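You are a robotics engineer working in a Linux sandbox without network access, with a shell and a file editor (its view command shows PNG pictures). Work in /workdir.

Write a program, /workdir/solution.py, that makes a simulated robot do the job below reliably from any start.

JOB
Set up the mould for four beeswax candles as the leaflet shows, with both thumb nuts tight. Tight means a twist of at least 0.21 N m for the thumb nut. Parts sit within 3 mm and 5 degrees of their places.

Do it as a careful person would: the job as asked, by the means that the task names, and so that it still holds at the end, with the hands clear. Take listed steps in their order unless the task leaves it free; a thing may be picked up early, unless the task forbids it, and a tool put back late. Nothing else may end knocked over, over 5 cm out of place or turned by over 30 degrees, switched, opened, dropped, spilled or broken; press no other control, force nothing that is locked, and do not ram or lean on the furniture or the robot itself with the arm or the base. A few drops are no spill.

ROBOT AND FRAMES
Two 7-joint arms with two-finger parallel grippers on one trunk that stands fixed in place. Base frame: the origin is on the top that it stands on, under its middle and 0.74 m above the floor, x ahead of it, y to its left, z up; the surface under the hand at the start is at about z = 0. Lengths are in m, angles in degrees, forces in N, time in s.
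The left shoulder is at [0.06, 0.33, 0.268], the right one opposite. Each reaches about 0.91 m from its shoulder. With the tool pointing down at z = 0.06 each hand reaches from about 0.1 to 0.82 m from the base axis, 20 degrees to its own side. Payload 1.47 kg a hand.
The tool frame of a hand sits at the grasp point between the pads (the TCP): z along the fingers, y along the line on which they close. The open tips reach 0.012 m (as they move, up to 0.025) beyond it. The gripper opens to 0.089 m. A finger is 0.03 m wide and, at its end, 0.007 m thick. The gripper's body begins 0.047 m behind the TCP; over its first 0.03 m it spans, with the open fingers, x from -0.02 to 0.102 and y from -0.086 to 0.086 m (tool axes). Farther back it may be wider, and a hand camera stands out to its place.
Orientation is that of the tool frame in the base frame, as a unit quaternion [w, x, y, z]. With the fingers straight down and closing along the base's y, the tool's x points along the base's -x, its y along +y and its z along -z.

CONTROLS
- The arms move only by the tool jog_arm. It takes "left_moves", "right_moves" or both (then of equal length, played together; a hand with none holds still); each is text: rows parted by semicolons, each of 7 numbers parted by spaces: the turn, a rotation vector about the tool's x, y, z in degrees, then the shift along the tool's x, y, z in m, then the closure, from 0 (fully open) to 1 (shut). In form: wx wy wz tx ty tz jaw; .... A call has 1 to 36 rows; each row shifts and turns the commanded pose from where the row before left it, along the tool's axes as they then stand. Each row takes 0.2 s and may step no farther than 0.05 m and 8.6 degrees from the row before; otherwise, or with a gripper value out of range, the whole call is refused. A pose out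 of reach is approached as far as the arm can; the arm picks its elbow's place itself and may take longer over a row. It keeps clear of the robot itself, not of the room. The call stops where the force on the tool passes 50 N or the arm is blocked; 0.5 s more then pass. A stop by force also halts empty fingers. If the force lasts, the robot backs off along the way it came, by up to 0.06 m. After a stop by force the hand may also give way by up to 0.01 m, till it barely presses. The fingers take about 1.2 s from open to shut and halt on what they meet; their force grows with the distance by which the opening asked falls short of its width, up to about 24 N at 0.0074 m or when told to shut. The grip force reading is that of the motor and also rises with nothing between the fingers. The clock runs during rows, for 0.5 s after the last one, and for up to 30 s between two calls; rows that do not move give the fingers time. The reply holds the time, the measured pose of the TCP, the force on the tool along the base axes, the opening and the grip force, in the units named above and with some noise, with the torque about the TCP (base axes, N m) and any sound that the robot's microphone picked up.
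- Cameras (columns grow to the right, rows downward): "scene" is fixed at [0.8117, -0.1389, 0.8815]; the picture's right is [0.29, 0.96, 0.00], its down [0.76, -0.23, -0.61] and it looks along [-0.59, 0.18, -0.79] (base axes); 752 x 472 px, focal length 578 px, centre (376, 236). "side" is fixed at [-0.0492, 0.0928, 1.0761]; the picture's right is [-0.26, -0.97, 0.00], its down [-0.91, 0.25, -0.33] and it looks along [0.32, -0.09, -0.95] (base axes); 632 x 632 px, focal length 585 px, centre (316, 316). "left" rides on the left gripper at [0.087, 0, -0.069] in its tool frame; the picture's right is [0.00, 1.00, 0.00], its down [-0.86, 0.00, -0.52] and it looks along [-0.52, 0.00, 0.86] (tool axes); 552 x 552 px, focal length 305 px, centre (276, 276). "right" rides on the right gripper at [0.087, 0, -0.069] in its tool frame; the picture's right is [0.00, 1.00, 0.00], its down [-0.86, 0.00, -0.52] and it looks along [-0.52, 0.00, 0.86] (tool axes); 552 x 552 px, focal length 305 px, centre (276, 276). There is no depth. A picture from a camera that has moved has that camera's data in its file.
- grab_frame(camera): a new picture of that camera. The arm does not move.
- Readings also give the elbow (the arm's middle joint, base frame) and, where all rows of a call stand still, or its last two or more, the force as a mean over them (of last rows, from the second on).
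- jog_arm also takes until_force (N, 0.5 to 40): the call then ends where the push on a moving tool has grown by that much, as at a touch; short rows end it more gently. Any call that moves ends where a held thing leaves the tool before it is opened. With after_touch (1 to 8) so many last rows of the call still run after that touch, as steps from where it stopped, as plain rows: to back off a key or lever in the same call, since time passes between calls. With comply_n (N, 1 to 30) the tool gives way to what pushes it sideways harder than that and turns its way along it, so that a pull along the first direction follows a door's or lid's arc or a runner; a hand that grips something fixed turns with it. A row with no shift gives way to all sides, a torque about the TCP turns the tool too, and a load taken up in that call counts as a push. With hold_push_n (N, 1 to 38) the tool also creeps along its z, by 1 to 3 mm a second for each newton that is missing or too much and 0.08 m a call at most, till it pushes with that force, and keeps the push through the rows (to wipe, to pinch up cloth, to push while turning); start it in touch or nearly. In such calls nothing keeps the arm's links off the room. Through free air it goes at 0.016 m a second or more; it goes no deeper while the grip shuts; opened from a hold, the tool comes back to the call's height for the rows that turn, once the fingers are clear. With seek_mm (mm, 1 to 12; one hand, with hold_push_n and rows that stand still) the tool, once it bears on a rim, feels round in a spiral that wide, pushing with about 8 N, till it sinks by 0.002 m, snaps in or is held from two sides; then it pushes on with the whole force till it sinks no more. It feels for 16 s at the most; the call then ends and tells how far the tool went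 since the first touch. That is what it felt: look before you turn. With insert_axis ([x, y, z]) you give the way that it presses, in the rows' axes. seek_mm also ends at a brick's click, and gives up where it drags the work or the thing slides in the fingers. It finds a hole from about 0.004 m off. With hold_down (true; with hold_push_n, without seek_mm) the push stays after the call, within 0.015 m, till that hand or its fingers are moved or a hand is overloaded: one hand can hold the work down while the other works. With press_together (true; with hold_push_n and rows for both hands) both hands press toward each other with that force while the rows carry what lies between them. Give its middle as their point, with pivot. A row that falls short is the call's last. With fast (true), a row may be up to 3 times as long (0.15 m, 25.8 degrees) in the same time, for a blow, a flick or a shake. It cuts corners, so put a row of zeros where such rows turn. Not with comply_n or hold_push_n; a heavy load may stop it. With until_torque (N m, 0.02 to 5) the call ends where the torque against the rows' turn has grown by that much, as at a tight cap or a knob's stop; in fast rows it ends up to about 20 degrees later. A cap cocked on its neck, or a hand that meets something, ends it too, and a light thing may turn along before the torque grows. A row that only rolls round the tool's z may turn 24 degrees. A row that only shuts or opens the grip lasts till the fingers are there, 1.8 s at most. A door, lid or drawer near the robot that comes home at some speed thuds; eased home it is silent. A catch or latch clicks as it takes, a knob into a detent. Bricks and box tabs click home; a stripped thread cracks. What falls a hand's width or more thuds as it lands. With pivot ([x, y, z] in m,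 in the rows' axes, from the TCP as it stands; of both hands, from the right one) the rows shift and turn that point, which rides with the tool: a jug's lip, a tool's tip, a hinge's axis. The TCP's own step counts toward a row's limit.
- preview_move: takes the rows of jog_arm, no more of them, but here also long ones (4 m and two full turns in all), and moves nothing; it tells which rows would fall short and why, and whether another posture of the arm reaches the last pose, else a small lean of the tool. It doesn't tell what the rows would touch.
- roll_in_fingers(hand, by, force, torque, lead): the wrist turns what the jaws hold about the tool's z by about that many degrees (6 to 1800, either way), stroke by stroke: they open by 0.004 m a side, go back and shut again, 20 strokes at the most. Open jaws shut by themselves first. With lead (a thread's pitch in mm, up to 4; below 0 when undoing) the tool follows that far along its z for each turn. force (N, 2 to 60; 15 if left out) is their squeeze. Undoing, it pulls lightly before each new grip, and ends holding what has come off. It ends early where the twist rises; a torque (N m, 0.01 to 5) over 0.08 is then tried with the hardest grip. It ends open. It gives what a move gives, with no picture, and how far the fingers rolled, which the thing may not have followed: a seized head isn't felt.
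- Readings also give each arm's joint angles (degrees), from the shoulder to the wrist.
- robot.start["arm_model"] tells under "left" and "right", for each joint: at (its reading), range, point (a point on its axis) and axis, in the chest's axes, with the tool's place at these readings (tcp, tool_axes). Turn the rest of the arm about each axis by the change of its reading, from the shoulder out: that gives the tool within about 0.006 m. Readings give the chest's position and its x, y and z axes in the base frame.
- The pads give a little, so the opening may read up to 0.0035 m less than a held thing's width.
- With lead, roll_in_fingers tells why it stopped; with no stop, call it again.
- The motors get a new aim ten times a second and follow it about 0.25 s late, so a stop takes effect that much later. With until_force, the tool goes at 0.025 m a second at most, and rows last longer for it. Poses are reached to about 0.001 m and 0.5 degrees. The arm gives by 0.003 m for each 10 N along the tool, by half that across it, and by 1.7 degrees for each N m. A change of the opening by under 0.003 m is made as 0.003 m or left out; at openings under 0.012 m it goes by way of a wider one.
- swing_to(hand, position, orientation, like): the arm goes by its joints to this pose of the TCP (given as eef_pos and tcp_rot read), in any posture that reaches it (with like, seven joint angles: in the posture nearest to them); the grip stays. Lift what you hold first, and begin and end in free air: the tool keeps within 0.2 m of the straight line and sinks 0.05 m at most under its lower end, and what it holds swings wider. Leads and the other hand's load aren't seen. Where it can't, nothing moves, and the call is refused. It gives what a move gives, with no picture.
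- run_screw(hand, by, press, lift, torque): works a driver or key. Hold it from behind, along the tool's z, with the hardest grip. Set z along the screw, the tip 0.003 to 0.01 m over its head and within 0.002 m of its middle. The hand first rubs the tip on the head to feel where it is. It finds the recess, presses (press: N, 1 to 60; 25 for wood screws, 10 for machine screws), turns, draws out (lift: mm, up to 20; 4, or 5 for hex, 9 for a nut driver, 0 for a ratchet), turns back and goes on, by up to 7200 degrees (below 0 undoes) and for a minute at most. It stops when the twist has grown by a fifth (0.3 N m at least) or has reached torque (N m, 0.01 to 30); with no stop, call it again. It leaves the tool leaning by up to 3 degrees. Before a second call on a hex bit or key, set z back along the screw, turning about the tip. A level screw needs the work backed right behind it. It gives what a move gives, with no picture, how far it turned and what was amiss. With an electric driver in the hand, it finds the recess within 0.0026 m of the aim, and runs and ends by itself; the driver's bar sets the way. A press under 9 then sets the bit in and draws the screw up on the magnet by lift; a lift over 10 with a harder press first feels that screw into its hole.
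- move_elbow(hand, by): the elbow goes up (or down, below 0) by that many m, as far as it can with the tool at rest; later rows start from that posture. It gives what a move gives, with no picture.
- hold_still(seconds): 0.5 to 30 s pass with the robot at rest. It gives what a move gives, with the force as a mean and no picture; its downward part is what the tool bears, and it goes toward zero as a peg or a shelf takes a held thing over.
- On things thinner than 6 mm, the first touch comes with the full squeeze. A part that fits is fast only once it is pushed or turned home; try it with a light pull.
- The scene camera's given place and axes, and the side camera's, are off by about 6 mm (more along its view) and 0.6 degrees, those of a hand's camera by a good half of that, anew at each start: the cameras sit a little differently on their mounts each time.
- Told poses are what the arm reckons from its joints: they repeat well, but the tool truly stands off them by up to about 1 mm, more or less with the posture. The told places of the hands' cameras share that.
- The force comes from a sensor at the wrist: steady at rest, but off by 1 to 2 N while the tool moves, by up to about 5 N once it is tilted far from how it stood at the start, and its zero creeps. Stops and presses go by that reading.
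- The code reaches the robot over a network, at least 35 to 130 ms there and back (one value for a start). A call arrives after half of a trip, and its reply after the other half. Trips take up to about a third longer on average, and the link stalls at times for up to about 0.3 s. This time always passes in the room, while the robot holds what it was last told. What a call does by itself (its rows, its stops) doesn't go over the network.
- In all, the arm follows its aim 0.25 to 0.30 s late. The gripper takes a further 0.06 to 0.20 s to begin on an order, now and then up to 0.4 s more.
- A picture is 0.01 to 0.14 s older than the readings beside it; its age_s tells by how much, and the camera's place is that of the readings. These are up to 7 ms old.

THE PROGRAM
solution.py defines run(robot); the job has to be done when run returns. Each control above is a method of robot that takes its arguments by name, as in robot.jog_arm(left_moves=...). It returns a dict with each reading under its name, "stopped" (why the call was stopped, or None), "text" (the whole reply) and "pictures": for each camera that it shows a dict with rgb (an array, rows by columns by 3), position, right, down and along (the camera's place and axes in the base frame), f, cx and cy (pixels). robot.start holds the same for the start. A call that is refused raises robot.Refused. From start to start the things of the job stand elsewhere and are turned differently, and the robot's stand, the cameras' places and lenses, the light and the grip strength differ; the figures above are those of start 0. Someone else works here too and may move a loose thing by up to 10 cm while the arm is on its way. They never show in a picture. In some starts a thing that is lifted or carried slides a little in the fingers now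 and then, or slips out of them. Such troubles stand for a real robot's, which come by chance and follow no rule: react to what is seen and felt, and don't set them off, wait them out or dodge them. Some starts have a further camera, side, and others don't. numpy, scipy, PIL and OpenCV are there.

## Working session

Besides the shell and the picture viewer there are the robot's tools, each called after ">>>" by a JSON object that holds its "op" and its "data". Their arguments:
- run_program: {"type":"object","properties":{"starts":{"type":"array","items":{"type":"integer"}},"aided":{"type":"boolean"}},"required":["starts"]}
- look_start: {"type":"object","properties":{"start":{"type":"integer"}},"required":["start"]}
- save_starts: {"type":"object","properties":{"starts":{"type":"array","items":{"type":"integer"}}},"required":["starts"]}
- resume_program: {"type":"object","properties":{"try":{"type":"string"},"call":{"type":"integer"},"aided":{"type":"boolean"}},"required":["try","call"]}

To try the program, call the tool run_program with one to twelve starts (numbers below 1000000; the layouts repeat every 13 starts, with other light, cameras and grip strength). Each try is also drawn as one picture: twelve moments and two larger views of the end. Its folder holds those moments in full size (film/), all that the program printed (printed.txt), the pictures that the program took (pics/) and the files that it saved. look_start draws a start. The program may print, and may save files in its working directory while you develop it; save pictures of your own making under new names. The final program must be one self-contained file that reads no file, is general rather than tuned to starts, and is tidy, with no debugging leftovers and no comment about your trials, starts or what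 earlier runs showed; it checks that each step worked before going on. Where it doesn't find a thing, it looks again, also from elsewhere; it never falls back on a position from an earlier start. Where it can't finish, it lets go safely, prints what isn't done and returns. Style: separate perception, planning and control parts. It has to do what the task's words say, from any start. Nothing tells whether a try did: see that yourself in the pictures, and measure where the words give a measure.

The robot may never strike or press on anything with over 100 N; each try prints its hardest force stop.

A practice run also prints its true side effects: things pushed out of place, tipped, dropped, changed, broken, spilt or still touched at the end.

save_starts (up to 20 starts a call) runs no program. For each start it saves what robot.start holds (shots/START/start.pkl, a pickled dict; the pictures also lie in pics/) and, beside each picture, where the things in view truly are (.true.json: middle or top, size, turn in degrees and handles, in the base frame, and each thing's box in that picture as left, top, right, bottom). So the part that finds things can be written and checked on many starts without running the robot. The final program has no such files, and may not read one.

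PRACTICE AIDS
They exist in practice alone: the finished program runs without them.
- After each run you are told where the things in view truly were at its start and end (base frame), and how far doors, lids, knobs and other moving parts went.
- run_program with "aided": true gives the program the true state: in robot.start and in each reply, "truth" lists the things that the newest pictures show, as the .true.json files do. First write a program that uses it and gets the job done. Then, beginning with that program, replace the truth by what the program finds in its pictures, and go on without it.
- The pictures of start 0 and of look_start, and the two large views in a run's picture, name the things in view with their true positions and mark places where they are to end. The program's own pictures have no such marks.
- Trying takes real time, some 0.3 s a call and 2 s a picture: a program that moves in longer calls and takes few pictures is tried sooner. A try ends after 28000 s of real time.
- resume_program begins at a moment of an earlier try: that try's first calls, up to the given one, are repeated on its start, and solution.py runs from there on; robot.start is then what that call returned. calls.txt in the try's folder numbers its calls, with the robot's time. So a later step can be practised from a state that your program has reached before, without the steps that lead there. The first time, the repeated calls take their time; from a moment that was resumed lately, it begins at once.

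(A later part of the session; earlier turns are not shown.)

```bash
cd /workdir && cat src/40_plan.py src/50_control.py
```

```text
# ======================================================================================
# Planning: postures, grasps and hand poses
# ======================================================================================
MIRROR = {'left': 1, 'right': -1}
SHOULDER = np.array([0.06, 0.33])
# With the wrist flipped over, a hand pointing down reaches close to its own arm's base.
FLIP_PATH = ((0, -25, 0, 120, 0, 85, -90), (-30, -12, 35, 110, 50, 35, -80), (-65, 8, 80, 102, 100, -15, -70),
             (-100, 22, 120, 108, 135, -60, -60), (-110, 31, 128, 117, 155, -84, -58))
SWING_RADII = (0.215, 0.48)
CLEAR_HEIGHT = 0.165
FINGER_HALF_WIDTH = 0.015
# The undersides of the gripper's body, camera, box and wrist: from x, to x, half width and z, in the tool frame.
HAND_FACES = ((-0.025, 0.025, 0.05, -0.047), (0.07, 0.102, 0.021, -0.055), (-0.057, -0.025, 0.018, -0.077),
              (-0.036, 0.07, 0.045, -0.1), (-0.05, 0.05, 0.05, -0.17))


class Kinematics:
    """The arm's joints, as the robot describes them."""

    def __init__(self, start, side):
        model = start['arm_model'][side]
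        self.mirror = MIRROR[side]
        self.at, self.axes = np.array(model['at']), unit(np.array(model['axis']))
        self.low, self.high = (np.array(model['range']) + (2, -2)).T
        self.points = np.array(model['point']) + start['chest position']
        self.tool = pose_of(np.array(model['tcp']) + start['chest position'], np.array(model['tool_axes']).T)
        self.shoulder = SHOULDER * (1, self.mirror)

    def forward(self, joints):
        """The hand's pose, and each joint's point and axis."""
        pose, points, axes = np.eye(4), [], []
        for point, axis, change in zip(self.points, self.axes, joints - self.at):
            points.append(carried(pose, point))
            axes.append(pose[:3, :3] @ axis)
            pose = pose @ turn(axis, change, point)
        return pose @ self.tool, np.array(points), np.array(axes)

    def posture(self, hand):
        """Joint angles with the wrist flipped that come nearest to the pose, and whether they reach it."""
        bearing = self.mirror * self.bearing(hand)
        roll = wrapped(self.mirror * hand_yaw(hand) - bearing + 20)
        joints, ease = np.array([-60 - bearing, 18, 70, 135, 155, -45, roll]), np.array([1, 1, 1, 1, 0.1, 1, 1])
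        for _ in range(80):
            pose, points, axes = self.forward(joints)
            miss = np.r_[hand[:3, 3] - pose[:3, 3], 0.3 * pose[:3, :3] @ np.radians(rotation_from(pose, hand))]
            if np.linalg.norm(miss) < 1e-4:
                return joints, True
            slopes = np.vstack([np.cross(axes, pose[:3, 3] - points).T, 0.3 * axes.T]) * ease
            step = np.degrees(ease * np.linalg.solve(slopes.T @ slopes + 1e-5 * np.eye(7), slopes.T @ miss))
            joints += step * min(1, 12 / np.abs(step).max())
            joints[6] = wrapped(joints[6])
            ease[:6] *= (self.low < joints)[:6] & (joints < self.high)[:6]
            joints[:6] = np.clip(joints, self.low, self.high)[:6]
        return joints, False

    def bearing(self, pose):
        return np.degrees(np.arctan2(*(pose[:2, 3] - self.shoulder)[::-1]))

    def radius(self, pose):
        return np.linalg.norm(pose[:2, 3] - self.shoulder)

    def has_room(self, hand):
        """Whether the wrist and the hand's camera stay far enough from the arm's own base."""
        return (self.radius(hand @ shift(z=-0.21)) > (0.175 if hand[2, 3] < 0.085 else 0.147)
                and self.radius(hand @ shift(x=0.1)) > 0.15)

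    def swing_point(self, hand):
        """The pose, moved in or out to where the arm can swing to and from."""
        radius = self.radius(hand)
        return shift(*unit(hand[:2, 3] - self.shoulder) * (np.clip(radius, *SWING_RADII) - radius)) @ hand


def hand_points(opening):
    """Points on the fingers and their links, and under the gripper's body and what that carries, in the tool frame."""
    inner, tip = opening / 2, finger_reach(opening)
    pad = [(0, 0), (0.007, 0), (0.007, 0.008), (0.013, 0.009), (0, 0.012), (0.014, 0.02), (0, 0.024), (0.014, 0.034), (0, 0.04)]
    link = np.linspace((inner + 0.018, tip - 0.045), (0.054 + 0.37 * opening, -0.036 - 0.36 * opening), 6)
    half = [(x, inner + out, tip - back) for x in np.linspace(-1, 1, 7) * FINGER_HALF_WIDTH for out, back in pad]
    half += [(x, y, z) for x in (-0.008, 0, 0.008) for y, z in link]
    for low, high, width, z in HAND_FACES:
        half += [(x, y, z) for x in np.linspace(low, high, 8) for y in np.linspace(0, width, 7)]
    return np.vstack([np.array(half) * (1, side, 1) for side in (-1, 1)])


def clearance(hand, opening, obstacles):
    """The gap that the hand keeps to the obstacles on its way down to this pose."""
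    points = carried(hand, hand_points(opening))
    points = np.vstack([points + rise * Z for rise in (0, 0.015, 0.03, 0.05, 0.08)])
    return min([1.0] + [shape.gap(carried(inverse(pose), points)) for shape, pose in obstacles])


class Grip:
    """One way to take a part.

    It has the part's width there, the opening for it, the finger tips' height over the part's underside,
    and the leans to try. It lies so far along a long or a lying part, at these yaws from its length.
    Only grips of a low cost leave the hand room to seat the part.
    """

    def __init__(self, width, opening, tips, leans, along=0.0, yaws=(0, 180), cost=0):
        self.width, self.opening, self.tips, self.leans = width, opening, tips, leans
        self.along, self.yaws, self.cost = along, yaws, cost


UPRIGHT, LYING, FLIPPED = 'upright', 'lying', 'flipped'
ANY_LEAN, ENDWISE, ALONG = (0, 12, -15, -30, -45), (90, -90), (0, 0.03, -0.03, 0.06, -0.06, 0.085, -0.085)
AWKWARD = 4
GRIPS = {
    (TUBE, UPRIGHT): [Grip(0.040, 0.060, 0.046, (0, 4, 8)), Grip(0.040, 0.056, 0.058, (0, 4, 8), cost=1),
                      Grip(0.040, 0.050, 0.064, (0, -15, -30, 15), cost=AWKWARD)],
    (PAN, UPRIGHT): [Grip(0.054, 0.074, -0.005, (0, 6, 12)), Grip(0.054, 0.074, 0.001, (0, 6, 12), cost=1)]
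    + [Grip(0.054, 0.064, 0.004, (0, -15, 15), along, cost=AWKWARD) for along in ALONG],
    (NUT, UPRIGHT): [Grip(0.027, 0.044, 0.0015, (0, 5, 8, 11, 14)), Grip(0.027, 0.035, 0.004, (0, -15, -30), cost=AWKWARD)],
    (BAR, UPRIGHT): [Grip(0.018, 0.036, -0.005, (0, 6, 12)), Grip(0.018, 0.036, 0.001, (0, 6, 12), cost=1)]
    + [Grip(0.018, 0.028, 0.002, (0, -15, 15), along, cost=AWKWARD) for along in ALONG],
    (PIN, UPRIGHT): [Grip(0.015, 0.032, 0.092, (0, 4, 8))],
    (TUBE, LYING): [Grip(0.040, opening, 0.006, (25, 20) + ANY_LEAN, along, cost=cost)
                    for opening, along, cost in ((0.058, 0.05, 0), (0.05, 0.04, 1), (0.05, 0.065, 1), (0.05, 0.015, 2))]
    + [Grip(0.040, 0.05, 0.014, ANY_LEAN, 0.04, cost=2), Grip(0.080, 0.089, 0.006, ANY_LEAN, 0.04, ENDWISE, 2)],
    (PIN, LYING): [Grip(0.015, 0.028, 0.002, leans, along, yaws) for leans, along, yaws in (
        ((24, 20), 0.099, (0,)), ((-24, -35), 0.099, (180,)), ((0, 12, -12), 0.105, (0, 180)),
        ((-24, -35), 0.112, (0,)), ((24,), 0.112, (180,)))]
    + [Grip(0.004, 0.016, tips, (0,), along, cost=2) for tips, along in ((0.003, 0.07), (0.0045, 0.045))],
    (NUT, LYING): [Grip(0.027, 0.039, 0.006, (24, 20) + ANY_LEAN, 0.013), Grip(0.014, 0.026, 0.004, ANY_LEAN, 0.007, ENDWISE, 2)],
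    (NUT, FLIPPED): [Grip(0.027, 0.039, 0.001, (20,) + ANY_LEAN)]}
RADII = {TUBE: 0.020, PIN: 0.0074, NUT: 0.013}
LEAST_RIGHTING_LEAN = 20


def attitude(thing):
    rise = thing.pose[2, 2]
    return LYING if abs(rise) < 0.7 else UPRIGHT if rise > 0 or thing.part is not NUT else FLIPPED


class Grasp:
    """A grip on a thing by one arm, at a yaw and a lean."""

    def __init__(self, side, thing, grip, yaw, lean):
        self.side, self.thing, self.grip, self.yaw, self.lean = side, thing, grip, yaw, lean
        self.part, self.attitude = thing.part, attitude(thing)
        self.frame = self._frame()
        tips = max(grip.tips, min(grip.tips, 0.001) + FINGER_HALF_WIDTH * np.sin(np.radians(abs(lean))))
        self.hand = (self.frame @ hand_down(tips * Z, yaw if self.attitude == LYING else 0, lean)
                     @ shift(z=-finger_reach(grip.width)))

    def _frame(self):
        """Under the gripped spot with z upwards; a lying part's top points along -x."""
        pose, axis = self.thing.pose, self.thing.pose[:3, 2]
        if self.attitude == LYING:
            up = unit(Z - axis[2] * axis)
            under = carried(pose, self.grip.along * Z) - RADII[self.part] * up
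            return pose_of(under, np.column_stack([-axis, np.cross(axis, up), up]))
        up = axis * np.sign(axis[2])
        yaw = self.yaw + (heading(pose) if self.part in (PAN, BAR) else 0)
        under = self.thing.middle - self.part.middle[2] * up + self.grip.along * pose[:3, 0]
        return shift(*under) @ turn(unit(np.cross(Z, up)), angle_between(Z, up)) @ turn(Z, yaw)

    def on(self, thing):
        """The same grasp on the thing as it was seen anew."""
        return Grasp(self.side, thing, self.grip, self.yaw, self.lean)

    @property
    def pads(self):
        """The middle of the pads' hold, in the tool frame."""
        return (finger_reach(self.grip.width) - 0.011) * Z

    @property
    def rights(self):
        """Whether leaning the hand back gives a tipped part a quarter turn towards upright."""
        return (self.side == 'left' and self.lean >= LEAST_RIGHTING_LEAN
                and (self.attitude == FLIPPED or self.attitude == LYING and self.yaw == 0))

    @property
    def can_seat(self):
        return self.attitude == UPRIGHT and self.grip.cost < AWKWARD or self.part is PIN and self.rights


def grasp_options(thing, side, kinematics):
    """All grasps of one arm on the thing, each with its cost."""
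    pointing = attitude(thing) != LYING and thing.part not in (PAN, BAR)
    liked = kinematics.bearing(thing.pose) + 180 if pointing and thing.part is not PIN else -90 * kinematics.mirror
    for grip in GRIPS.get((thing.part, attitude(thing)), ()):
        for yaw in liked + np.arange(0, 360, 15) if pointing else grip.yaws:
            for lean in grip.leans:
                grasp = Grasp(side, thing, grip, yaw, lean)
                cost = grip.cost + abs(wrapped(hand_yaw(grasp.hand) - liked)) / 90 + 10 * kinematics.radius(grasp.hand)
                if grasp.attitude == UPRIGHT:
                    yield cost + abs(lean) / 8 + abs(grip.along) / 0.02, grasp
                else:
                    yield cost + (-lean / 8 if grasp.rights else 8 + abs(lean) / 20), grasp


def plan_grasp(thing, arms, obstacles, failed):
    """The best grasp on the thing that is unlike the failed hand poses, or None; arms maps sides to kinematics."""
    things = [thing]
    if thing.part is TUBE and attitude(thing) == LYING:
        things.append(copy.copy(thing))
        things[1].pose = thing.pose @ turn(Y, 180, TUBE.middle)
    underside = carried(thing.pose, thing.part.corners())[:, 2].min()
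    ground = [(GROUND, shift(z=BOARD_TOP if thing.rest.racked else max(underside - 0.001, 0) * (underside > 0.004)))]
    options = []
    for side, kinematics in arms.items():
        for cost, grasp in (option for thing in things for option in grasp_options(thing, side, kinematics)):
            hand = grasp.hand
            if not kinematics.has_room(hand) or kinematics.radius(hand) > 0.62 or any(
                    distance(hand, other) < 0.008 and np.linalg.norm(rotation_from(hand, other)) < 12 for other in failed):
                continue
            gap = clearance(hand, grasp.grip.opening, obstacles)
            if gap > 0.001 and clearance(hand, grasp.grip.width, ground) > -0.001:
                options.append((cost + max(0, 0.006 - gap) / 0.001, grasp))
    for _, grasp in sorted(options, key=lambda option: option[0]):
        if all(arms[grasp.side].posture(raised(grasp.hand, rise))[1] for rise in (0.05, 0)):
            return grasp
    return None


def plan_seating(part, held, seat, yaw):
    """The hand pose, at about that yaw, that puts a part held in this way at its seat."""
    level = hand_down((0, 0, 0), yaw)
    axis = (level @ held)[:3, 2]
    hand = turn(unit(np.cross(axis, Z)), angle_between(axis, Z)) @ level
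    if part in (PAN, BAR):
        hand = turn(Z, wrapped(heading(seat) - heading(hand @ held), 180)) @ hand
    return shift(*(seat[:3, 3] - (hand @ held)[:3, 3])) @ hand


def plan_setting_down(grasp, held, foot, obstacles):
    """The hand pose that rests a held part on the free table in front of the mould.

    A grasp that rights the part turns it by a quarter. A part that stays lying points to the robot's left,
    which suits a righting grasp. An upright pin cannot stand, so it is laid down as far as the hand can lean.
    """
    tilt = 90 if grasp.rights else 60 if grasp.attitude == UPRIGHT and grasp.part is PIN else 0
    yaw = 180 * bool(tilt) + 180 * (grasp.side == 'right' and grasp.attitude != LYING)
    hand = turn(Z, heading(foot) + yaw) @ turn(Y, tilt) @ inverse(grasp.frame) @ grasp.hand
    body = carried(hand @ held, grasp.part.corners())
    lowest = min(body[:, 2].min(), carried(hand, hand_points(grasp.grip.width))[:, 2].min())
    middle = np.r_[carried(hand @ held, grasp.part.middle)[:2], lowest]

    def room(spot):
        change = shift(*(spot - middle))
        gaps = [shape.gap(carried(inverse(pose) @ change, body)) for shape, pose in obstacles]
        return min(clearance(change @ hand, grasp.grip.opening, obstacles), *gaps, 0.03)

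    free_table = [carried(foot, (x, y, 0)) for y in (0.135, 0.12, 0.15, 0.105) for x in (0, -0.03, 0.03, -0.06)]
    return shift(*(max(free_table, key=room) - middle)) @ hand


# ======================================================================================
# Control: one arm
# ======================================================================================
FULL_OPENING = 0.089
ROWS_PER_CALL = 36


class Setback(Exception):
    """A step did not work as it should; it may be tried again. It tells where a part got lost, if one did."""

    def __init__(self, reason, lost_at=None):
        super().__init__(reason)
        self.lost_at = lost_at


class OutOfReach(Setback):
    """The arm would not or could not get to a pose."""


class Unfinished(Exception):
    """A step has failed for good."""


class Arm:
    """Moves one arm. Rows are steps from the commanded pose, which is kept as the aim.

    While it holds a part, grasp tells how that was taken and held is its pose in the tool frame.
    """

    def __init__(self, robot, side):
        self.robot, self.side, self.mirror = robot, side, MIRROR[side]
        self.reply = robot.start
        self.kinematics, self.camera = Kinematics(robot.start, side), Camera()
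        self.aim, self.jaw = self.pose, 0.0
        self.grasp = self.held = None

    def _reading(self, name):
        return np.array(self.reply[f'{self.side}_{name}'], float)

    @property
    def pose(self):
        return pose_of(self._reading('eef_pos'), Rotation.from_quat(np.roll(self._reading('tcp_rot'), -1)).as_matrix())

    @property
    def opening(self):
        return float(self._reading('grip_width'))

    @property
    def twist(self):
        """The torque that resists a clockwise turn, seen from above."""
        return self._reading('ft_torque')[2]

    def look(self):
        picture = self.robot.grab_frame(camera=self.side)['pictures'][self.side]
        keep(self, picture)  #DEV
        return View(picture, self._reading('eef_pos'), self.opening, self.camera)

    def _call(self, control, **arguments):
        """Runs a control. Returns whether it ended early in a way that its arguments asked for."""
        try:
            self.reply = getattr(self.robot, control)(**arguments)
        except self.robot.Refused as refusal:
            raise OutOfReach(f'the {self.side} arm refused a move: {refusal}') from None
        stopped = self.reply['stopped'] or ''
        heard(self, control, arguments)  #DEV
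        if stopped:
            self.aim = self.pose
        if self.grasp and ('left the tool' in stopped or self.opening < self.grasp.grip.width - 0.006):
            name, self.grasp, self.aim = self.grasp.part.name, None, self.pose
            raise Setback(f'the {name} slipped out of the fingers', self.pose[:3, 3])
        if stopped and 'asked' not in stopped and 'seek_mm' not in arguments:
            raise Setback(f'the {self.side} arm was stopped: {stopped}')
        return bool(stopped)

    def _rows(self, poses, step):
        rows, start = [], self.aim
        for goal in poses:
            rotation = rotation_from(start, goal)
            count = int(max(distance(start, goal) / step, np.linalg.norm(rotation) / 8, 1) + 0.999)
            stride = (goal[:3, 3] - start[:3, 3]) / count
            for k in range(count):
                axes = start[:3, :3] @ Rotation.from_rotvec(np.radians(rotation) * k / count).as_matrix()
                rows.append([*rotation / count, *stride @ axes, self.jaw])
            start = goal
        return rows

    def _still(self, count):
        return [[0] * 6 + [self.jaw]] * count

    def _jog(self, rows, **options):
        text = '; '.join(' '.join(f'{value:.6f}' for value in row) for row in rows)
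        return self._call('jog_arm', **{f'{self.side}_moves': text}, **options)

    def move(self, *poses, step=0.04, settle=False, **options):
        """Goes straight through the poses. Returns whether an asked-for touch ended the move."""
        rows = self._rows(poses, step) + self._still(2 * settle)
        for first in range(0, len(rows), ROWS_PER_CALL):
            if self._jog(rows[first:first + ROWS_PER_CALL], **options):
                return True
        self.aim = poses[-1]
        miss = distance(self.pose, self.aim)
        if miss > 0.0013 or np.linalg.norm(rotation_from(self.pose, self.aim)) > 0.7:
            trace('miss', ((self.pose - self.aim)[:3, 3] / MM).round(1), rotation_from(self.pose, self.aim).round(1))  #DEV
            self.aim = self.pose
        if miss > 0.006:
            raise OutOfReach(f'the {self.side} arm fell short of a pose')
        return False

    def allow_for_lag(self):
        """Takes the held part's measured place as the one aimed at, so that the next move makes up the difference."""
        aimed, reached = (self.aim @ self.held)[:3, 3], (self.pose @ self.held)[:3, 3]
        self.aim = shift(*reached) @ turn(Z, hand_yaw(self.pose) - hand_yaw(self.aim)) @ shift(*-aimed) @ self.aim

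    def feel(self, pose, force, step=0.004):
        """Goes slowly towards the pose. Returns whether something was touched."""
        return self.move(pose, step=step, until_force=force)

    def swing(self, pose, joints):
        orientation = np.roll(Rotation.from_matrix(pose[:3, :3]).as_quat(), 1)
        self._call('swing_to', hand=self.side, position=pose[:3, 3].tolist(),
                   orientation=orientation.tolist(), like=[float(angle) for angle in joints])
        self.aim = pose

    def flip_wrist(self):
        for joints in FLIP_PATH:
            self.swing(self.kinematics.forward(joints)[0], joints)

    def above_all(self, hand):
        """The pose, raised till the fingers and what they hold clear all the work."""
        points = hand_points(self.opening)
        if self.grasp:
            points = np.vstack([points, carried(self.held, self.grasp.part.corners())])
        return raised(hand, max(0, CLEAR_HEIGHT - carried(hand, points)[:, 2].min()))

    def _top(self, hand):
        """A pose over this one from which the arm can swing freely, with the joint angles for it."""
        for pose in (hand, hand_down(hand[:3, 3], hand_yaw(hand))):
            top = self.kinematics.swing_point(self.above_all(pose))
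            joints, reached = self.kinematics.posture(top)
            if reached:
                break
        return top, joints

    def rise(self):
        """Goes straight up a little, then on to where the arm can swing freely."""
        top, _ = self._top(self.aim)
        if distance(top, self.aim) > 0.002:
            self.move(raised(self.aim, min(0.03, top[2, 3] - self.aim[2, 3])), top)

    def travel(self, hand):
        """Goes over the top of all the work to the pose."""
        self.rise()
        top, joints = self._top(hand)
        try:
            self.swing(top, joints)
        except OutOfReach:
            for yaw in (hand_yaw(self.aim), hand_yaw(top)):
                detour = hand_down((0.38, 0.2 * self.mirror, 0.3), yaw)
                trace('DETOUR', detour)  #DEV
                self.swing(detour, self.kinematics.posture(detour)[0])
            self.swing(top, joints)
        if not np.allclose(top, hand, atol=1e-4):
            self.move(hand, settle=True)

    def open_to(self, opening):
        self.grasp, self.jaw = None, 1 - opening / FULL_OPENING
        self._jog(self._still(1))

    def shut(self):
        self.jaw = 1.0
        self._jog(self._still(1))

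    def resting_twist(self):
        """The mean of a few readings of the twist, with the hand at rest."""
        twists = []
        for _ in range(3):
            self._jog(self._still(1))
            twists.append(self.twist)
        return np.mean(twists)

    def roll(self, degrees, **options):
        """Turns the hand about its own axis, clockwise seen from above. Returns whether a torque ended it."""
        count = int(abs(degrees) / 22.5 + 0.999) or 1
        goal = self.aim @ turn(Z, degrees)
        resisted = self._jog([[0, 0, degrees / count, 0, 0, 0, self.jaw]] * count, **options)
        self.aim = self.pose if resisted else goal
        return resisted

    def seek_hole(self, force, radius):
        """Presses down and feels round till the held part sinks in."""
        self._jog(self._still(3), hold_push_n=force, seek_mm=radius / MM, insert_axis=(-self.aim[2, :3]).tolist())
        self.aim = self.pose
```

```bash
cd /workdir && sed -n 1,330p src/60_job.py
```

```text
# ======================================================================================
# Control: looking round and keeping track of the work
# ======================================================================================
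# Hand yaw, height, and offsets along the tool's x and y, of the views that calibrate a camera.
FOOT_VIEWS = ((-90, 0.22, 0, 0), (-20, 0.26, 0, 0.04), (50, 0.19, 0.02, -0.02), (-135, 0.19, -0.03, 0),
              (180, 0.2, 0.04, 0.03))
LOOKOUTS = ((0.35, 0.01), (0.3, 0.25), (0.3, -0.25), (0.19, 0.01), (0.46, 0.4), (0.46, -0.4))
PART_COUNTS = {TUBE: 4, PAN: 1, NUT: 2, BAR: 1, PIN: 4}


class Bench:
    """The two arms, and what they know of the foot, the parts built onto it, the loose parts and the fixtures."""

    def __init__(self, robot):
        self.arms = {side: Arm(robot, side) for side in MIRROR}
        self.foot, self.built, self.loose, self.fixtures = None, [], [], []
        self.last_seen = np.array([0.3, 0, 0])
        self.chance = np.random.default_rng(0)

    def other(self, arm):
        return self.arms['left' if arm.side == 'right' else 'right']

    def park(self, arm):
        arm.travel(hand_down((0.3, 0.38 * arm.mirror, 0.3), -90 * arm.mirror))

    def make_way_for(self, arm):
        other = self.other(arm)
        if other.aim[1, 3] * other.mirror < 0.27:
            self.park(other)

    def mould(self):
        return assembly([(FOOT, 0, 0), (PLUGS, 0, 0)] + [(place.part, place.x, place.z) for place in self.built])

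    def obstacles(self, but=None):
        loose = [(thing.part, thing.pose) for thing in self.loose if thing is not but]
        return loose + self.fixtures + [(self.mould(), self.foot), (STUD_PAIR, self.foot)]

    def views_from(self, arm, poses):
        """Pictures from these poses of the empty hand; one that is out of reach is left out."""
        self.make_way_for(arm)
        arm.rise()
        if arm.jaw:
            arm.open_to(FULL_OPENING)
        views = []
        for pose in poses:
            try:
                arm.travel(pose)
                views.append(arm.look())
            except OutOfReach as reason:
                trace('NO VIEW', pose, reason)  #DEV
                if not views and pose is poses[-1]:
                    raise
        return views

    def views_over(self, arm, spot, height, yaws):
        return self.views_from(arm, [hand_down((*spot[:2], height), yaw * arm.mirror) for yaw in yaws])

    def views_round(self, spot, height):
        """Pictures from three sides, taken as near to the spot as the nearer hand swings freely."""
        arm = self.arms['left' if spot[1] >= 0 else 'right']
        over = arm.kinematics.swing_point(shift(np.clip(spot[0], 0.19, 0.4), np.clip(spot[1], -0.45, 0.45), height))
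        outward = arm.kinematics.bearing(over) + 180
        return self.views_from(arm, [hand_down(over[:3, 3], outward + yaw) for yaw in (-90, 0, 90)])

    def take_stock(self):
        """Calibrates both hands' cameras, and finds the foot, the racked parts and the leaflet."""
        views, things = [], []
        for side in ('left', 'right'):
            arm = self.arms[side]
            self.park(self.other(arm))
            views += self._sight_foot(arm)
            rack = (0.29, 0.28 * arm.mirror)
            views += self.views_over(arm, rack, 0.3, (180, -90))
            things += find_things(RACKED, views[-2:], rack, (0.2, 0.24))
        self.loose = []
        for thing in sorted(things, key=lambda thing: -thing.certainty):
            if thing.certainty >= 1 and self.missing(thing.part) and self._is_news(thing):
                self.loose.append(thing)
        self.fixtures = [(HOLDERS[thing.part], thing.pose) for thing in self.loose if thing.part in HOLDERS]
        leaflet = find_leaflet(views)
        if leaflet is not None:
            self.fixtures.append((LEAFLET_STAND, leaflet))
        trace('stock', leaflet, *[f'{t.part.name[-4:]}{(t.pose[:2, 3] / MM).round().astype(int)}{t.certainty:.1f}' for t in self.loose])  #DEV

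    def _sight_foot(self, arm):
        """Finds the bare foot and calibrates the hand's camera on its plugs; returns the views."""
        for x, y, yaw in ((0.24, 0, -90), (0.26, 0, 180), (0.33, 0.05, -135), (0.3, -0.03, -90)):
            foot = find_bare_foot(self.views_over(arm, (x, y * arm.mirror), 0.26, [yaw]), (0.27, 0), (0.2, 0.22))
            if foot is None:
                continue
            views = self.views_from(arm, [
                hand_down((*foot[:2, 3], height), yaw * arm.mirror) @ shift(ahead, aside * arm.mirror)
                for yaw, height, ahead, aside in FOOT_VIEWS])
            foot = calibrate(arm.camera, foot, views)
            trace('foot', arm.side, foot, [round(agreement(PLUGS, foot, [view]), 2) for view in views])  #DEV
            if min(agreement(PLUGS, foot, [view]) for view in views) > 0.6:
                self.foot = foot
                return views
            arm.camera.mount = CAMERA_MOUNT
        raise Setback('the mould foot was not found')

    def sight_mould(self, views):
        foot = find_mould(self.mould(), self.foot, views)
        if foot is None:
            raise Setback('the mould is not where it was')
        self.foot = foot

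    def review(self, arm, places):
        """Looks where the mould stands now, and which of these places are filled."""
        views = self.views_over(arm, carried(self.foot, 0.03 * Y), 0.24, (180, -90))
        self.sight_mould(views)
        filled = [place for place in places if is_seated(place, self.foot, views)]
        self.built = [place for place in self.built if place not in places] + filled

    def loose_things(self, part):
        """The loose parts of this kind; looks for any that are not accounted for."""
        last, examined = self.last_seen[:2], []
        spots = [np.clip(last, (0.24, -0.4), (0.4, 0.4))] + sorted(LOOKOUTS, key=lambda spot: np.linalg.norm(spot - last))
        if self.missing(part) and self.last_seen[2] < 0.05:
            self._look_closer(part, self.last_seen, 0)
        for spot in spots:
            if self.missing(part):
                self._search(part, spot + self.chance.uniform(-0.015, 0.015, 2), examined)
        return [thing for thing in self.loose if thing.part is part]

    def missing(self, part):
        """How many parts of this kind are not accounted for."""
        return max(0, PART_COUNTS[part] - sum(known.part is part for known in self.built + self.loose))

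    def _is_news(self, thing):
        """Whether the thing is neither a known part nor inside anything else."""
        known = [other.middle for other in self.loose if other.part is thing.part]
        known += [carried(place.pose(self.foot), place.part.middle) for place in self.built if place.part is thing.part]
        return (all(np.linalg.norm(middle - thing.middle) > 0.015 for middle in known)
                and all(shape.gap(carried(inverse(pose), thing.middle[None])) > 0 for shape, pose in self.obstacles()))

    def _search(self, part, spot, examined):
        """Looks round the spot, then closer at whatever may be such a part and has not been examined yet."""
        rests = [rest for rest in ASTRAY if rest.part is part]
        views = self.views_round(spot, 0.27)
        guesses = find_things(rests, views, spot, (0.2, 0.2), (0, 0.01, 0.02), 4)
        guesses += find_things([rest for rest in RACKED if rest.part is part is PIN], views, spot, (0.2, 0.2))
        if part is not TUBE:
            guesses += find_things(rests, views, self.foot[:2, 3], (0.08, 0.16), (0.1, 0.112, 0.124), 3)
        guesses = sorted(filter(self._is_news, guesses), key=lambda thing: -thing.certainty)
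        trace('search', part.name, spot, *[describe(thing) for thing in guesses[:2]])  #DEV
        for guess in guesses[:self.missing(part) + 2]:
            if guess.certainty < 0.4 or not self.missing(part):
                break
            if all(np.linalg.norm(guess.middle - middle) > 0.01 for middle in examined) and self._is_news(guess):
                examined.append(guess.middle)
                underside = carried(guess.pose, part.corners())[:, 2].min()
                self._look_closer(part, guess.middle, max(0, underside), guess)

    def _look_closer(self, part, middle, support, guess=None):
        """Looks at a spot from close by, and takes note of the part if it proves to be there."""
        views = self.views_round(middle, max(0.19, middle[2] + 0.12))
        things = find_near(part, views, middle, support) + ([Thing(guess.rest, guess.pose, views, 0.006, 8)] if guess else [])
        trace('closer', *[describe(thing) for thing in sorted(things, key=lambda t: -t.certainty)[:2]])  #DEV
        thing = max(things, key=lambda thing: thing.certainty)
        if thing.certainty >= 1 and self._is_news(thing):
            self.loose.append(thing)


# ======================================================================================
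# Control: taking parts and seating them
# ======================================================================================
ENTRY_FORCE = {TUBE: 5, PAN: 2, NUT: 3, BAR: 2, PIN: 3}
SEAT_FORCE = 4
# How far over its guide a part is looked at. A pin's point has to show well apart from its hole.
LOOKING_GAP = {TUBE: 0.011, PAN: 0.011, NUT: 0.011, BAR: 0.011, PIN: 0.03}
# Where a part is offered, in mm from its place, till it goes in.
OFFERS = ((0, 0), (0, 0), (1, 0), (-1, 0), (0, 1), (0, -1))


class Fitter:
    """Takes loose parts and puts them onto the mould."""

    def __init__(self, bench):
        self.bench, self.failed_grasps = bench, []

    def holder(self):
        return next((arm for arm in self.bench.arms.values() if arm.grasp), None)

    def install(self, place):
        """Fills the place. A part that is not upright is first set down the right way up."""
        for _ in range(8):
            arm = self.holder() or self._take(self._choose(place.part))
            if arm.grasp.can_seat:
                return self._seat(arm, place)
            self.set_down(arm)
        raise Setback(f'the {place.part.name} could not be turned upright')

    def _choose(self, part):
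        """A grasp on a loose part of this kind: strays first, then the racked ones from the outside in."""
        bench = self.bench
        arms = {side: arm.kinematics for side, arm in bench.arms.items()}

        def order(thing):
            return thing.rest.racked, -min(arm.radius(thing.pose) for arm in arms.values())

        for _ in range(3):
            for thing in sorted(bench.loose_things(part), key=order):
                grasp = plan_grasp(thing, arms, bench.obstacles(but=thing), self.failed_grasps)
                trace('plan', describe(thing), grasp and (grasp.side, grasp.grip.width, grasp.grip.tips, grasp.grip.along, round(grasp.yaw), grasp.lean, grasp.rights))  #DEV
                if grasp:
                    return grasp
            self.failed_grasps, bench.loose = [], [thing for thing in bench.loose if thing.part is not part]
        raise Unfinished(f'no {part.name} was found where the fingers can take it')

    def _take(self, grasp):
        """Picks a part up; returns the arm that holds it."""
        bench, arm, thing = self.bench, self.bench.arms[grasp.side], grasp.thing
        bench.make_way_for(arm)
        self.failed_grasps.append(grasp.hand)
        arm.rise()
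        arm.open_to(grasp.grip.opening)
        arm.travel(raised(grasp.hand, 0.04))
        bench.loose = [other for other in bench.loose if np.linalg.norm(other.middle - thing.middle) > 0.001]
        bench.last_seen = thing.middle
        views = [arm.look()]
        grasp = self._sight(grasp, views)
        arm.move(raised(grasp.hand, 0.03))
        if arm.feel(grasp.hand, 5, 0.005):
            if arm.aim[2, 3] > grasp.hand[2, 3] + 0.005:
                raise Setback(f'the fingers met something above the {thing.part.name}')
            arm.move(raised(arm.aim, 0.001))
        views.append(arm.look())
        grasp = self._sight(grasp, views)
        arm.shut()
        trace('took', thing.part.name, arm.side, arm.pose, round(arm.opening / MM, 1), arm._reading('grip_force'))  #DEV
        if not -min(0.004, 0.8 * grasp.grip.width) < arm.opening - grasp.grip.width < 0.004:
            arm.open_to(grasp.grip.opening)
            raise Setback(f'the fingers missed the {thing.part.name}')
        arm.grasp, arm.held = grasp, inverse(views[-1].hand) @ grasp.thing.pose
        if grasp.can_seat:
            arm.held = between_pads(grasp.part, arm.held, grasp.pads)
        arm.rise()
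        self.failed_grasps = []
        return arm

    @staticmethod
    def _sight(grasp, views):
        """The grasp on the part as the hand's own camera shows it."""
        rest = grasp.thing.rest
        seen = Thing(rest, grasp.thing.pose, views, 0.006, 5)
        trace('see', inverse(grasp.thing.pose) @ seen.pose, round(seen.edges, 2), round(seen.hue, 2), round(agreement(rest.looks, seen.pose, views[-1:]), 2))  #DEV
        if agreement(rest.looks, seen.pose, views[-1:]) < 0.8 * rest.edges:
            raise Setback(f'the {rest.part.name} is no longer where it was')
        return grasp.on(seen)

    def set_down(self, arm):
        """Rests the held part on the free table and lets go of it."""
        bench, grasp = self.bench, arm.grasp
        hand = plan_setting_down(grasp, arm.held, bench.foot, bench.obstacles())
        bench.make_way_for(arm)
        arm.travel(raised(hand, 0.035))
        touched = arm.feel(raised(hand, -0.012), 3, 0.005)
        trace('set down', touched, inverse(hand) @ arm.pose, arm.pose)  #DEV
        arm.move(raised(arm.aim, 0.0005))
        arm.open_to(min(grasp.grip.width + 0.014, FULL_OPENING))
        arm.rise()
        bench.last_seen = carried(hand @ arm.held, grasp.part.middle)

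    def _check_hold(self, arm, view):
        grasp = arm.grasp
        held, score = find_in_hand(grasp.part, arm.held, grasp.pads, view)
        trace('hold', inverse(arm.held) @ held, round(score, 2))  #DEV
        if score < 0.55:
            self.set_down(arm)
            raise Setback(f'the {grasp.part.name} has shifted too far in the fingers')
        arm.held = held

    def _seating_hand(self, arm, place, offer=(0, 0)):
        yaw = heading(self.bench.foot)
        if arm.grasp.attitude == LYING:
            yaw += 150
        else:
            yaw += -90 if place.part is NUT else 0 if arm.side == 'left' else 180
        return plan_seating(place.part, arm.held, place.pose(self.bench.foot) @ shift(*np.array(offer) * MM), yaw)

    def _hover(self, arm, place):
        """Checks the hold and the mould from over the free table, then brings the part over its place."""
        bench = self.bench
        bench.make_way_for(arm)
        aside = bench.foot[:3, 1] * (0.06 if place.part is NUT else 0.11)
        over = raised(arm.above_all(self._seating_hand(arm, place)), 0.005)
        arm.travel(arm.kinematics.swing_point(shift(*aside) @ over))
        view = arm.look()
        self._check_hold(arm, view)
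        bench.sight_mould([view.without(place.part, view.hand @ arm.held)])
        arm.travel(raised(self._seating_hand(arm, place), place.entry - place.z + LOOKING_GAP[place.part]))

    def _check_part(self, arm, place):
        """Checks the hold, and what guides the part too where that leaves enough of it in sight."""
        bench, view = self.bench, arm.look()
        self._check_hold(arm, view.without(PIN_HOLE, place.pose(bench.foot)) if place.part is PIN else view)
        if place.part in (NUT, BAR, PIN):
            guide = assembly([(BAR, 0, NUT_TOP)]) if place.part is PIN else bench.mould()
            foot, score = fit_level(guide, bench.foot, [view.without(place.part, view.hand @ arm.held)], 0.002)
            trace('mould', inverse(bench.foot) @ foot, round(score, 2))  #DEV
            bench.foot = foot if score > 0.6 else bench.foot

    def _line_up(self, arm, place, offer):
        """Brings the part square over its place, just short of what guides it; returns the hand's pose for the seat."""
        drop = place.entry - place.z
        for _ in range(3):
            self._check_part(arm, place)
            hand = self._seating_hand(arm, place, offer)
            if level_distance(hand, arm.aim) < 0.002 and np.linalg.norm(rotation_from(hand, arm.aim)) < 1:
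                break
            arm.move(raised(hand, drop + LOOKING_GAP[place.part]), step=0.01, settle=True)
        arm.move(raised(hand, drop + 0.007), step=0.01)
        arm.allow_for_lag()
        arm.move(raised(hand, drop + 0.003))
        trace('lined up', inverse(hand @ arm.held) @ arm.pose @ arm.held)  #DEV
        return hand

    def _enter(self, arm, place, offer):
        """Offers the part to what guides it; returns the hand's pose for the seat if it went in."""
        hand, drop = self._line_up(arm, place, offer), place.entry - place.z
        blocked = arm.feel(raised(hand, drop - 0.006), ENTRY_FORCE[place.part], 0.002)
        trace('entry', blocked, inverse(hand @ arm.held) @ arm.pose @ arm.held @ shift(z=-drop))  #DEV
        if blocked and place.part is NUT:
            arm.seek_hole(6, 0.003)
            hand = at_height(arm.aim, hand[2, 3])
        if arm.aim[2, 3] < hand[2, 3] + drop - 0.004:
            return hand
```

```bash
cd /workdir && sed -n 331,600p src/60_job.py; cat dev/strays.py dev/chaos.py; cat dev/lib.py
```

```text
        if place.part is PIN:
            arm.held = held_at_height(arm.pose, arm.held, arm.camera, place.entry)
        return None

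    def _lower(self, arm, place, hand):
        """Lowers the part that has entered; returns whether it came down to its seat, or near enough to slide home."""
        for _ in range(3):
            touched = arm.feel(raised(hand, -0.003), SEAT_FORCE, 0.005)
            short = (arm.pose @ arm.held)[2, 3] - place.z
            trace('down', touched, round(short / MM, 1), arm._reading('contact_force'))  #DEV
            if short < (0.008 if place.part in (NUT, PIN) else 0.002):
                return True
        return place.part is PIN and short < 0.018

    def _seat(self, arm, place):
        """Brings the held part to its place, lets go of it there and looks whether it sits."""
        self._hover(arm, place)
        for offer in OFFERS:
            hand = self._enter(arm, place, offer)
            if hand is not None and self._lower(arm, place, hand):
                break
            arm.move(raised(arm.aim, place.entry + LOOKING_GAP[place.part] - (arm.aim @ arm.held)[2, 3]), step=0.02, settle=True)
        else:
            raise Setback(f'the {place.part.name} did not go in')
        arm.open_to(arm.grasp.grip.width + (0.008 if place.part is NUT else 0.014))
        arm.move(raised(arm.aim, 0.06), settle=True)
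        if not is_seated(place, self.bench.foot, [arm.look()]):
            raise Setback(f'the {place.part.name} is not seen at its place', arm.aim[:3, 3])
        self.bench.built.append(place)


# ======================================================================================
# Control: screwing the thumb nuts down
# ======================================================================================
# The job's measure of tight is 0.21 N m. The pads ride over a nut's corners not far above it.
WANTED_TWIST, LEAST_TWIST = 0.27, 0.225
NUT_WIDTH, NUT_OPENING = 0.027, 0.034


class Tightener:
    """Turns the thumb nuts with the left hand, whose finger tips pass just over the pan's end walls."""

    def __init__(self, bench):
        self.bench, self.arm = bench, bench.arms['left']
        self.wall_heights = {}

    def _over(self, nut, tips, opening):
        """The hand's pose on the nut's axis, closing along the foot, with its finger tips at that height."""
        foot = self.bench.foot
        return hand_down(carried(foot, (nut.x, 0, tips + finger_reach(opening))), heading(foot) + 90)

    def _go_to(self, nut):
        self.bench.make_way_for(self.arm)
        self.arm.rise()
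        self.arm.open_to(NUT_OPENING)
        self.arm.travel(self._over(nut, STUD_TOP + 0.01, NUT_OPENING))

    def _touch_down(self, nut, opening, highest, lowest):
        """The height at which fingers that far apart meet something beside the stud."""
        arm = self.arm
        arm.move(self._over(nut, STUD_TOP, opening), step=0.02)
        arm.open_to(opening)
        if not arm.feel(self._over(nut, highest + 0.003, opening), 8, 0.005):
            if arm.feel(self._over(nut, lowest - 0.003, opening), 2, 0.002):
                height = arm.pose[2, 3] - finger_reach(arm.opening)
                arm.move(self._over(nut, max(height + 0.008, 0.121), opening), step=0.01)
                return height
        raise Setback('the pan or a thumb nut was not felt where it should be')

    def _grip(self, nut):
        """Shuts the fingers on the nut; returns the hand's pose."""
        start = self._over(nut, self.wall_heights[nut] + 0.0026, NUT_WIDTH)
        self.arm.move(start, step=0.01)
        self.arm.shut()
        if abs(self.arm.opening - NUT_WIDTH) > 0.004:
            self.arm.open_to(NUT_OPENING)
            raise Setback('the fingers missed a thumb nut')
        return start

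    def _return_to(self, start):
        """Lets go of the nut and turns the hand back, clear of the pan's side walls."""
        turned = wrapped(hand_yaw(start) - hand_yaw(self.arm.aim) - 90) + 90
        self.arm.open_to(NUT_OPENING)
        self.arm.move(raised(start, 0.01) @ turn(Z, turned))
        self.arm.roll(-turned)

    def run_down(self, nut):
        """Screws the nut down till it is just short of the pan."""
        self._go_to(nut)
        self.wall_heights[nut] = self._touch_down(nut, 0.033, END_WALL_TOP, END_WALL_TOP)
        top = 0.123
        for _ in range(6):
            top = self._touch_down(nut, 0.016, min(top, 0.123), NUT_TOP)
            degrees = min((top - self.wall_heights[nut] - NUT_TOP + END_WALL_TOP) / NUT_PITCH * 360, 1620)
            trace('nut', round(self.wall_heights[nut] / MM, 2), round(top / MM, 2), round(degrees))  #DEV
            nut.z = top - NUT_TOP + PAN_TOP
            if degrees < 150:
                return
            self.arm.open_to(NUT_OPENING)
            strokes = int(degrees / 180 + 0.999)
            for _ in range(strokes):
                start = self._grip(nut)
                resisted = self.arm.roll(degrees / strokes, until_torque=0.15)
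                self._return_to(start)
                if resisted:
                    break
        raise Setback('a thumb nut does not run down its thread')

    def tighten(self, nut, step):
        """Turns the nut on till it resists with the wanted twist, or with the most that the pads can give."""
        self._go_to(nut)
        zero = self.arm.resting_twist()
        for _ in range(6):
            start, twists, turned, firm = self._grip(nut), [0.0], 0, False
            while turned < 165 and not firm:
                step = 3.5 if twists[-1] > 0.1 else step
                self.arm.roll(step)
                turned += step
                twists.append(self.arm.twist - zero)
                steady = np.convolve(twists, (0.5, 0.5), 'valid')
                firm = steady[-1] > WANTED_TWIST or steady.max() > max(LEAST_TWIST, steady[-1] + 0.08)
            trace('tighten', firm, turned, round(zero, 3), ' '.join(f'{100 * twist:.0f}' for twist in twists))  #DEV
            self._return_to(start)
            if firm:
                nut.z = PAN_TOP
                return
        raise Setback('a thumb nut does not get tight')


# ======================================================================================
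# The job
# ======================================================================================
TRIES = 14


class Job:
    def __init__(self, robot):
        self.bench = Bench(robot)
        self.fitter, self.tightener = Fitter(self.bench), Tightener(self.bench)
        self.tubes = [Place(TUBE, x, FOOT_TOP, PLUG_TOP) for x in CELLS]
        self.pan = [Place(PAN, 0, TUBE_TOP, STUD_TOP)]
        self.nuts = [Place(NUT, x, THREAD_START, STUD_TOP) for x in STUDS]
        self.bar = [Place(BAR, 0, NUT_TOP, STUD_TOP)]
        self.pins = [Place(PIN, x, BAR_TOP - PIN_SHAFT, BAR_TOP) for x in CELLS[::-1]]
        self.steps = [('find the parts', self.find_parts),
                      ('stand the tubes on the plugs', lambda: self.fill(self.tubes)),
                      ('lay the pouring pan on', lambda: self.fill(self.pan)),
                      ('put the thumb nuts on', lambda: self.fill(self.nuts)),
                      ('tighten the thumb nuts', self.screw_down),
                      ('lay the wick bar on', lambda: self.fill(self.bar)),
                      ('hang the wick pins in', lambda: self.fill(self.pins)),
                      ('check the mould', self.check)]

    def persist(self, step, after_setback=None):
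        """Does the step, trying again after each setback."""
        for count in range(TRIES):
            try:
                if count and after_setback:
                    after_setback()
                return step()
            except Setback as setback:
                print(f'Setback: {setback}.')
                trace('SETBACK', setback)  #DEV
                reason = setback
                if setback.lost_at is not None:
                    self.bench.last_seen = setback.lost_at
        raise Unfinished(reason)

    def find_parts(self):
        for arm in self.bench.arms.values():
            self.persist(arm.flip_wrist)
        self.persist(self.bench.take_stock)

    def review(self, places):
        if not self.fitter.holder():
            bench = self.bench
            bench.review(min(bench.arms.values(), key=lambda arm: abs(arm.aim[1, 3])), places)

    def fill(self, places):
        def empty():
            return [place for place in places if place not in self.bench.built]

        def fill_next():
            checkpoint(self)  #DEV
            for place in empty()[:1]:
                self.fitter.install(place)

        for _ in range(2 * len(places) + 2):
            if not empty():
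                return
            self.persist(fill_next, lambda: self.review(places))
        raise Unfinished(f'the {places[0].part.name} does not stay at its place')

    def screw_down(self):
        def look_again():
            self.bench.review(self.tightener.arm, [])

        checkpoint(self)  #DEV
        self.persist(look_again)
        for nut in self.nuts[::-1]:
            self.persist(lambda: self.tightener.run_down(nut), look_again)
        checkpoint(self)  #DEV
        for step in (15, 3.5):
            for nut in self.nuts:
                self.persist(lambda: self.tightener.tighten(nut, step), look_again)

    def check(self):
        self.persist(lambda: self.review(self.pins))
        self.fill(self.pins)

    def clear_hands(self):
        """Sets down whatever is still held and takes both hands away from the work."""
        for arm in self.bench.arms.values():
            try:
                if arm.grasp:
                    self.persist(lambda: arm.grasp and self.fitter.set_down(arm))
                self.persist(lambda: self.bench.park(arm))
            except Unfinished as reason:
                print(f'The {arm.side} hand could not be taken clear: {reason}.')

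    def do(self):
        try:
            while self.steps:
                self.steps[0][1]()
                self.steps.pop(0)
            print('The mould is set up.')
        except Unfinished as reason:
            print(f'Stopped because {reason}. Not done: {", ".join(name for name, _ in self.steps)}.')
        self.clear_hands()


def run(robot):
    Job(robot).do()
# collects (run, part, search views, closer views, truth middle) from traces
exec(open('/workdir/dev/lib.py').read())
import re,os
def cases(runs):
    out=[]
    for run in runs:
        L=open(f'/workdir/runs/{run}/trace.txt').read().split('\n'); ck=-1; fresh=False
        for i,l in enumerate(L):
            m=re.search(r' CK (\d+)',l)
            if m: ck=int(m[1]); fresh=True
            m=re.search(r' p(\d+) search (.*?) \[(.*?)\]',l)
            if m and fresh:
                fresh=False; nxt=next((x for x in L[i:] if ' plan ' in x),''); n=re.search(r'plan +(\w+:\w+)\[(.*?)\]t(\d+)',nxt)
                out.append(dict(run=run,part=m[2],k=int(m[1]),spot=np.array(m[3].split(),float),ck=ck,what=n and n[1],at=n and np.array(n[2].split(),float)/1000))
    return out
def context(c):
    ck=pickle.load(open(f"/workdir/runs/{c['run']}/ck.pkl",'rb'))[c['ck']]
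    parts=[TUBE,PIN,PAN,BAR,NUT]
    known=[(parts[i],p) for i,p in ck['loose'] if i<5]
    P=[(TUBE,x) for x in CELLS]+[(PAN,0)]+[(NUT,x) for x in STUDS]+[(BAR,0)]+[(PIN,x) for x in CELLS[::-1]]
    built=[(P[i][0],ck['foot']@shift(P[i][1],0,ck['z'][i])) for i in ck['built']]
    return ck['foot'],known,built
RUNS=['029_start1','034_start1','039_start17','039_start22','039_start23','040_start24','040_start26','040_start28','040_start29','040_start31']
if __name__=='__main__':
    for c in cases(RUNS):
        if c['part'] in('tube','thumb nut'): print(c['run'],c['part'],c['k'],c['spot'],c['what'],c['at'])
_RATES=globals().get('RATES',dict(tube=0.25,pan=0.55,nut=0.35,bar=0.55,pin=0.25)); _PLAN={}; _RNG=[]
_rise0,_swing0,_take0=Arm.rise,Arm.swing,Fitter._take
def _drop(arm,to):
    g=arm.grasp; arm.grasp=None; _PLAN.clear(); arm.jaw=1-min(0.089,g.grip.width+0.012)/0.089
    try: arm.move(to,step=0.03)
    except Setback: pass
    trace('INJECTED',g.part.name,arm.aim)
    raise Setback(f'the {g.part.name} slipped out of the fingers (injected)',arm.aim[:3,3])
def _take1(self,grasp):
    if not _RNG: _RNG.append(np.random.default_rng(int(abs(self.bench.foot[0,3])*1e7)%100000+globals().get('SEED',0)))
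    rng=_RNG[0]; _PLAN.clear()
    if rng.random()<(_RATES.get(grasp.part.name.split()[-1],0) if grasp.thing.rest.racked else 0.1):
        _PLAN.update({'lift':rng.uniform(0.3,1)} if rng.random()<0.5 else {'swing':rng.uniform(0.05,0.9)})
    return _take0(self,grasp)
def _rise1(arm):
    if arm.grasp and 'lift' in _PLAN:
        top,_=arm._top(arm.aim); a=arm.aim; f=_PLAN['lift']; low=raised(a,0.03)
        m=pose_of(low[:3,3]*(1-f)+f*top[:3,3],a[:3,:3]); arm.move(low,m); _drop(arm,raised(m,0.02))
    _rise0(arm)
def _swing1(arm,pose,joints):
    if arm.grasp and 'swing' in _PLAN and distance(pose,arm.aim)>0.1:
        a=arm.aim; f=_PLAN['swing']; m=pose_of(a[:3,3]*(1-f)+f*pose[:3,3],a[:3,:3]@Rotation.from_rotvec(np.radians(rotation_from(a,pose))*f).as_matrix())
        m=arm.kinematics.swing_point(m); _swing0(arm,m,arm.kinematics.posture(m)[0]); _drop(arm,shift(*(0.05*unit(pose[:3,3]-a[:3,3])))@m)
    _swing0(arm,pose,joints)
Arm.rise,Arm.swing,Fitter._take=_rise1,_swing1,_take1
_fill0=Job.fill
def _fill1(j,places):
    for _ in range(3):
        try: return _fill0(j,places)
        except Unfinished as u:
            trace('GAVE UP',u); print('GAVE UP',u)
            if places[0].part not in(TUBE,PIN) or j.fitter.holder(): raise
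            j.bench.built.append([p for p in places if p not in j.bench.built][0]); places=[p for p in places if p not in j.bench.built]
            if not places: return
Job.fill=_fill1
Job.check=lambda j: None
import glob,pickle,json,sys
for _f in sorted(glob.glob('/workdir/src/[1-4]*.py')): exec(compile(open(_f).read(),_f,'exec'))
np.set_printoptions(precision=3,suppress=True,linewidth=200)
def load(run,cams=None,idx=None):
    cams=cams or {'left':Camera(),'right':Camera()}; vs=[]
    for k,l in enumerate(pickle.load(open(f'/workdir/runs/{run}/log.pkl','rb'))):
        if idx is not None and k not in idx: continue
        s=l['side']; v=View(l['pic'],l['read'][s+'_eef_pos'],l['read'][s+'_grip_width'],cams[s]); v.side=s; v.tag=l['tag']; v.read=l['read']; v.k=k; v.told=np.array(l['pic']['position']); vs.append(v)
    return vs,cams
def truth(s):
    T={}
    for t in json.load(open(f'/workdir/shots/{s}/pics/000_scene.true.json'))['things']:
        T.setdefault(t['name'],[]).append(shift(t['centre'][0],t['centre'][1],t['foot_top_z'][0])@turn(Z,t['yaw']))
    return T
def show(items,out='/workdir/v/a.png',sc=1,cols=3,crop=None,mask=False):
    ims=[]
    for v,sp in items:
        im=v.image[...,::-1].copy()
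        if mask: im[v.free<0.5]=im[v.free<0.5]*0.7+(70,0,0)
        im=cv2.resize(np.clip(im,0,255).astype(np.uint8),None,fx=sc,fy=sc,interpolation=cv2.INTER_CUBIC if sc>=1 else cv2.INTER_AREA); al=[]
        for s,p in sp:
            _,px,_=v.outline(s,p)
            if not len(px): continue
            px=px[v.shows(px)]; al.append(px)
            for q in px: cv2.circle(im,tuple(((q+0.5)*sc*4-2).astype(int)),3,(0,255,255),-1,cv2.LINE_AA,2)
        if crop:
            al=np.concatenate(al) if al and sum(map(len,al)) else np.array([[276,276]])
            c=(np.clip((al.min(0)+al.max(0))/2,crop/2+1,551-crop/2)*sc).astype(int); h=int(crop*sc/2)
            im=im[c[1]-h:c[1]+h,c[0]-h:c[0]+h]
        im=im[::-1,::-1].copy(); cv2.putText(im,f"{getattr(v,'k','')} {getattr(v,'tag','')}",(3,12),0,0.45,(0,255,0),1); ims.append(im)
    while len(ims)%cols: ims.append(ims[0]*0)
    cv2.imwrite(out,np.vstack([np.hstack(ims[i:i+cols]) for i in range(0,len(ims),cols)]))
def fmt(p): return f"({p[0,3]*1000:.1f},{p[1,3]*1000:.1f},{p[2,3]*1000:.1f} y{heading(p):.2f})"
def mnt(c): return np.r_[(inverse(CAMERA_MOUNT)@c.mount)[:3,3]*1000,rotation_from(CAMERA_MOUNT,c.mount)].round(2)
def cams0():
    c={'left':Camera(),'right':Camera()}
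    for s,m in(('right',[-1.3,-10.5,-0.3,1.76,3.43,1.04]),('left',[4.0,1.5,-2.1,2.75,-0.63,-6.5])):
        m=np.array(m)/1000; c[s].mount=CAMERA_MOUNT@pose_of(m[3:],Rotation.from_rotvec(m[:3]).as_matrix())
    return c
def fm6(a,b): d=inverse(a)@b; return f"{(d[:3,3]*1000).round(2)} {rotation_from(a,b).round(2)}"
def trace(*a): pass
def describe(t): return f'{t.part.name[-4:]}:{attitude(t)[:3]}{"R"*t.rest.racked}{(t.middle*1000).round().astype(int)}t{angle_between(t.pose[:3,2],Z):.0f}e{t.edges:.2f}h{t.hue:.1f}'
_L={}
def loadm(run,idx):
    if run not in _L: _L.clear(); _L[run]=pickle.load(open(f'/workdir/runs/{run}/log.pkl','rb'))
    vs=[]
    for k in idx:
        l=_L[run][k]; c=Camera(); c.mount=l['mount']; s=l['side']; p=dict(l['pic'])
        if p['rgb'].ndim<3: p['rgb']=cv2.imdecode(p['rgb'],1)
        v=View(p,l['read'][s+'_eef_pos'],l['read'][s+'_grip_width'],c); v.k=k; v.tag=s; v.held=l['held']; v.read=l['read']; vs.append(v)
    return vs
```

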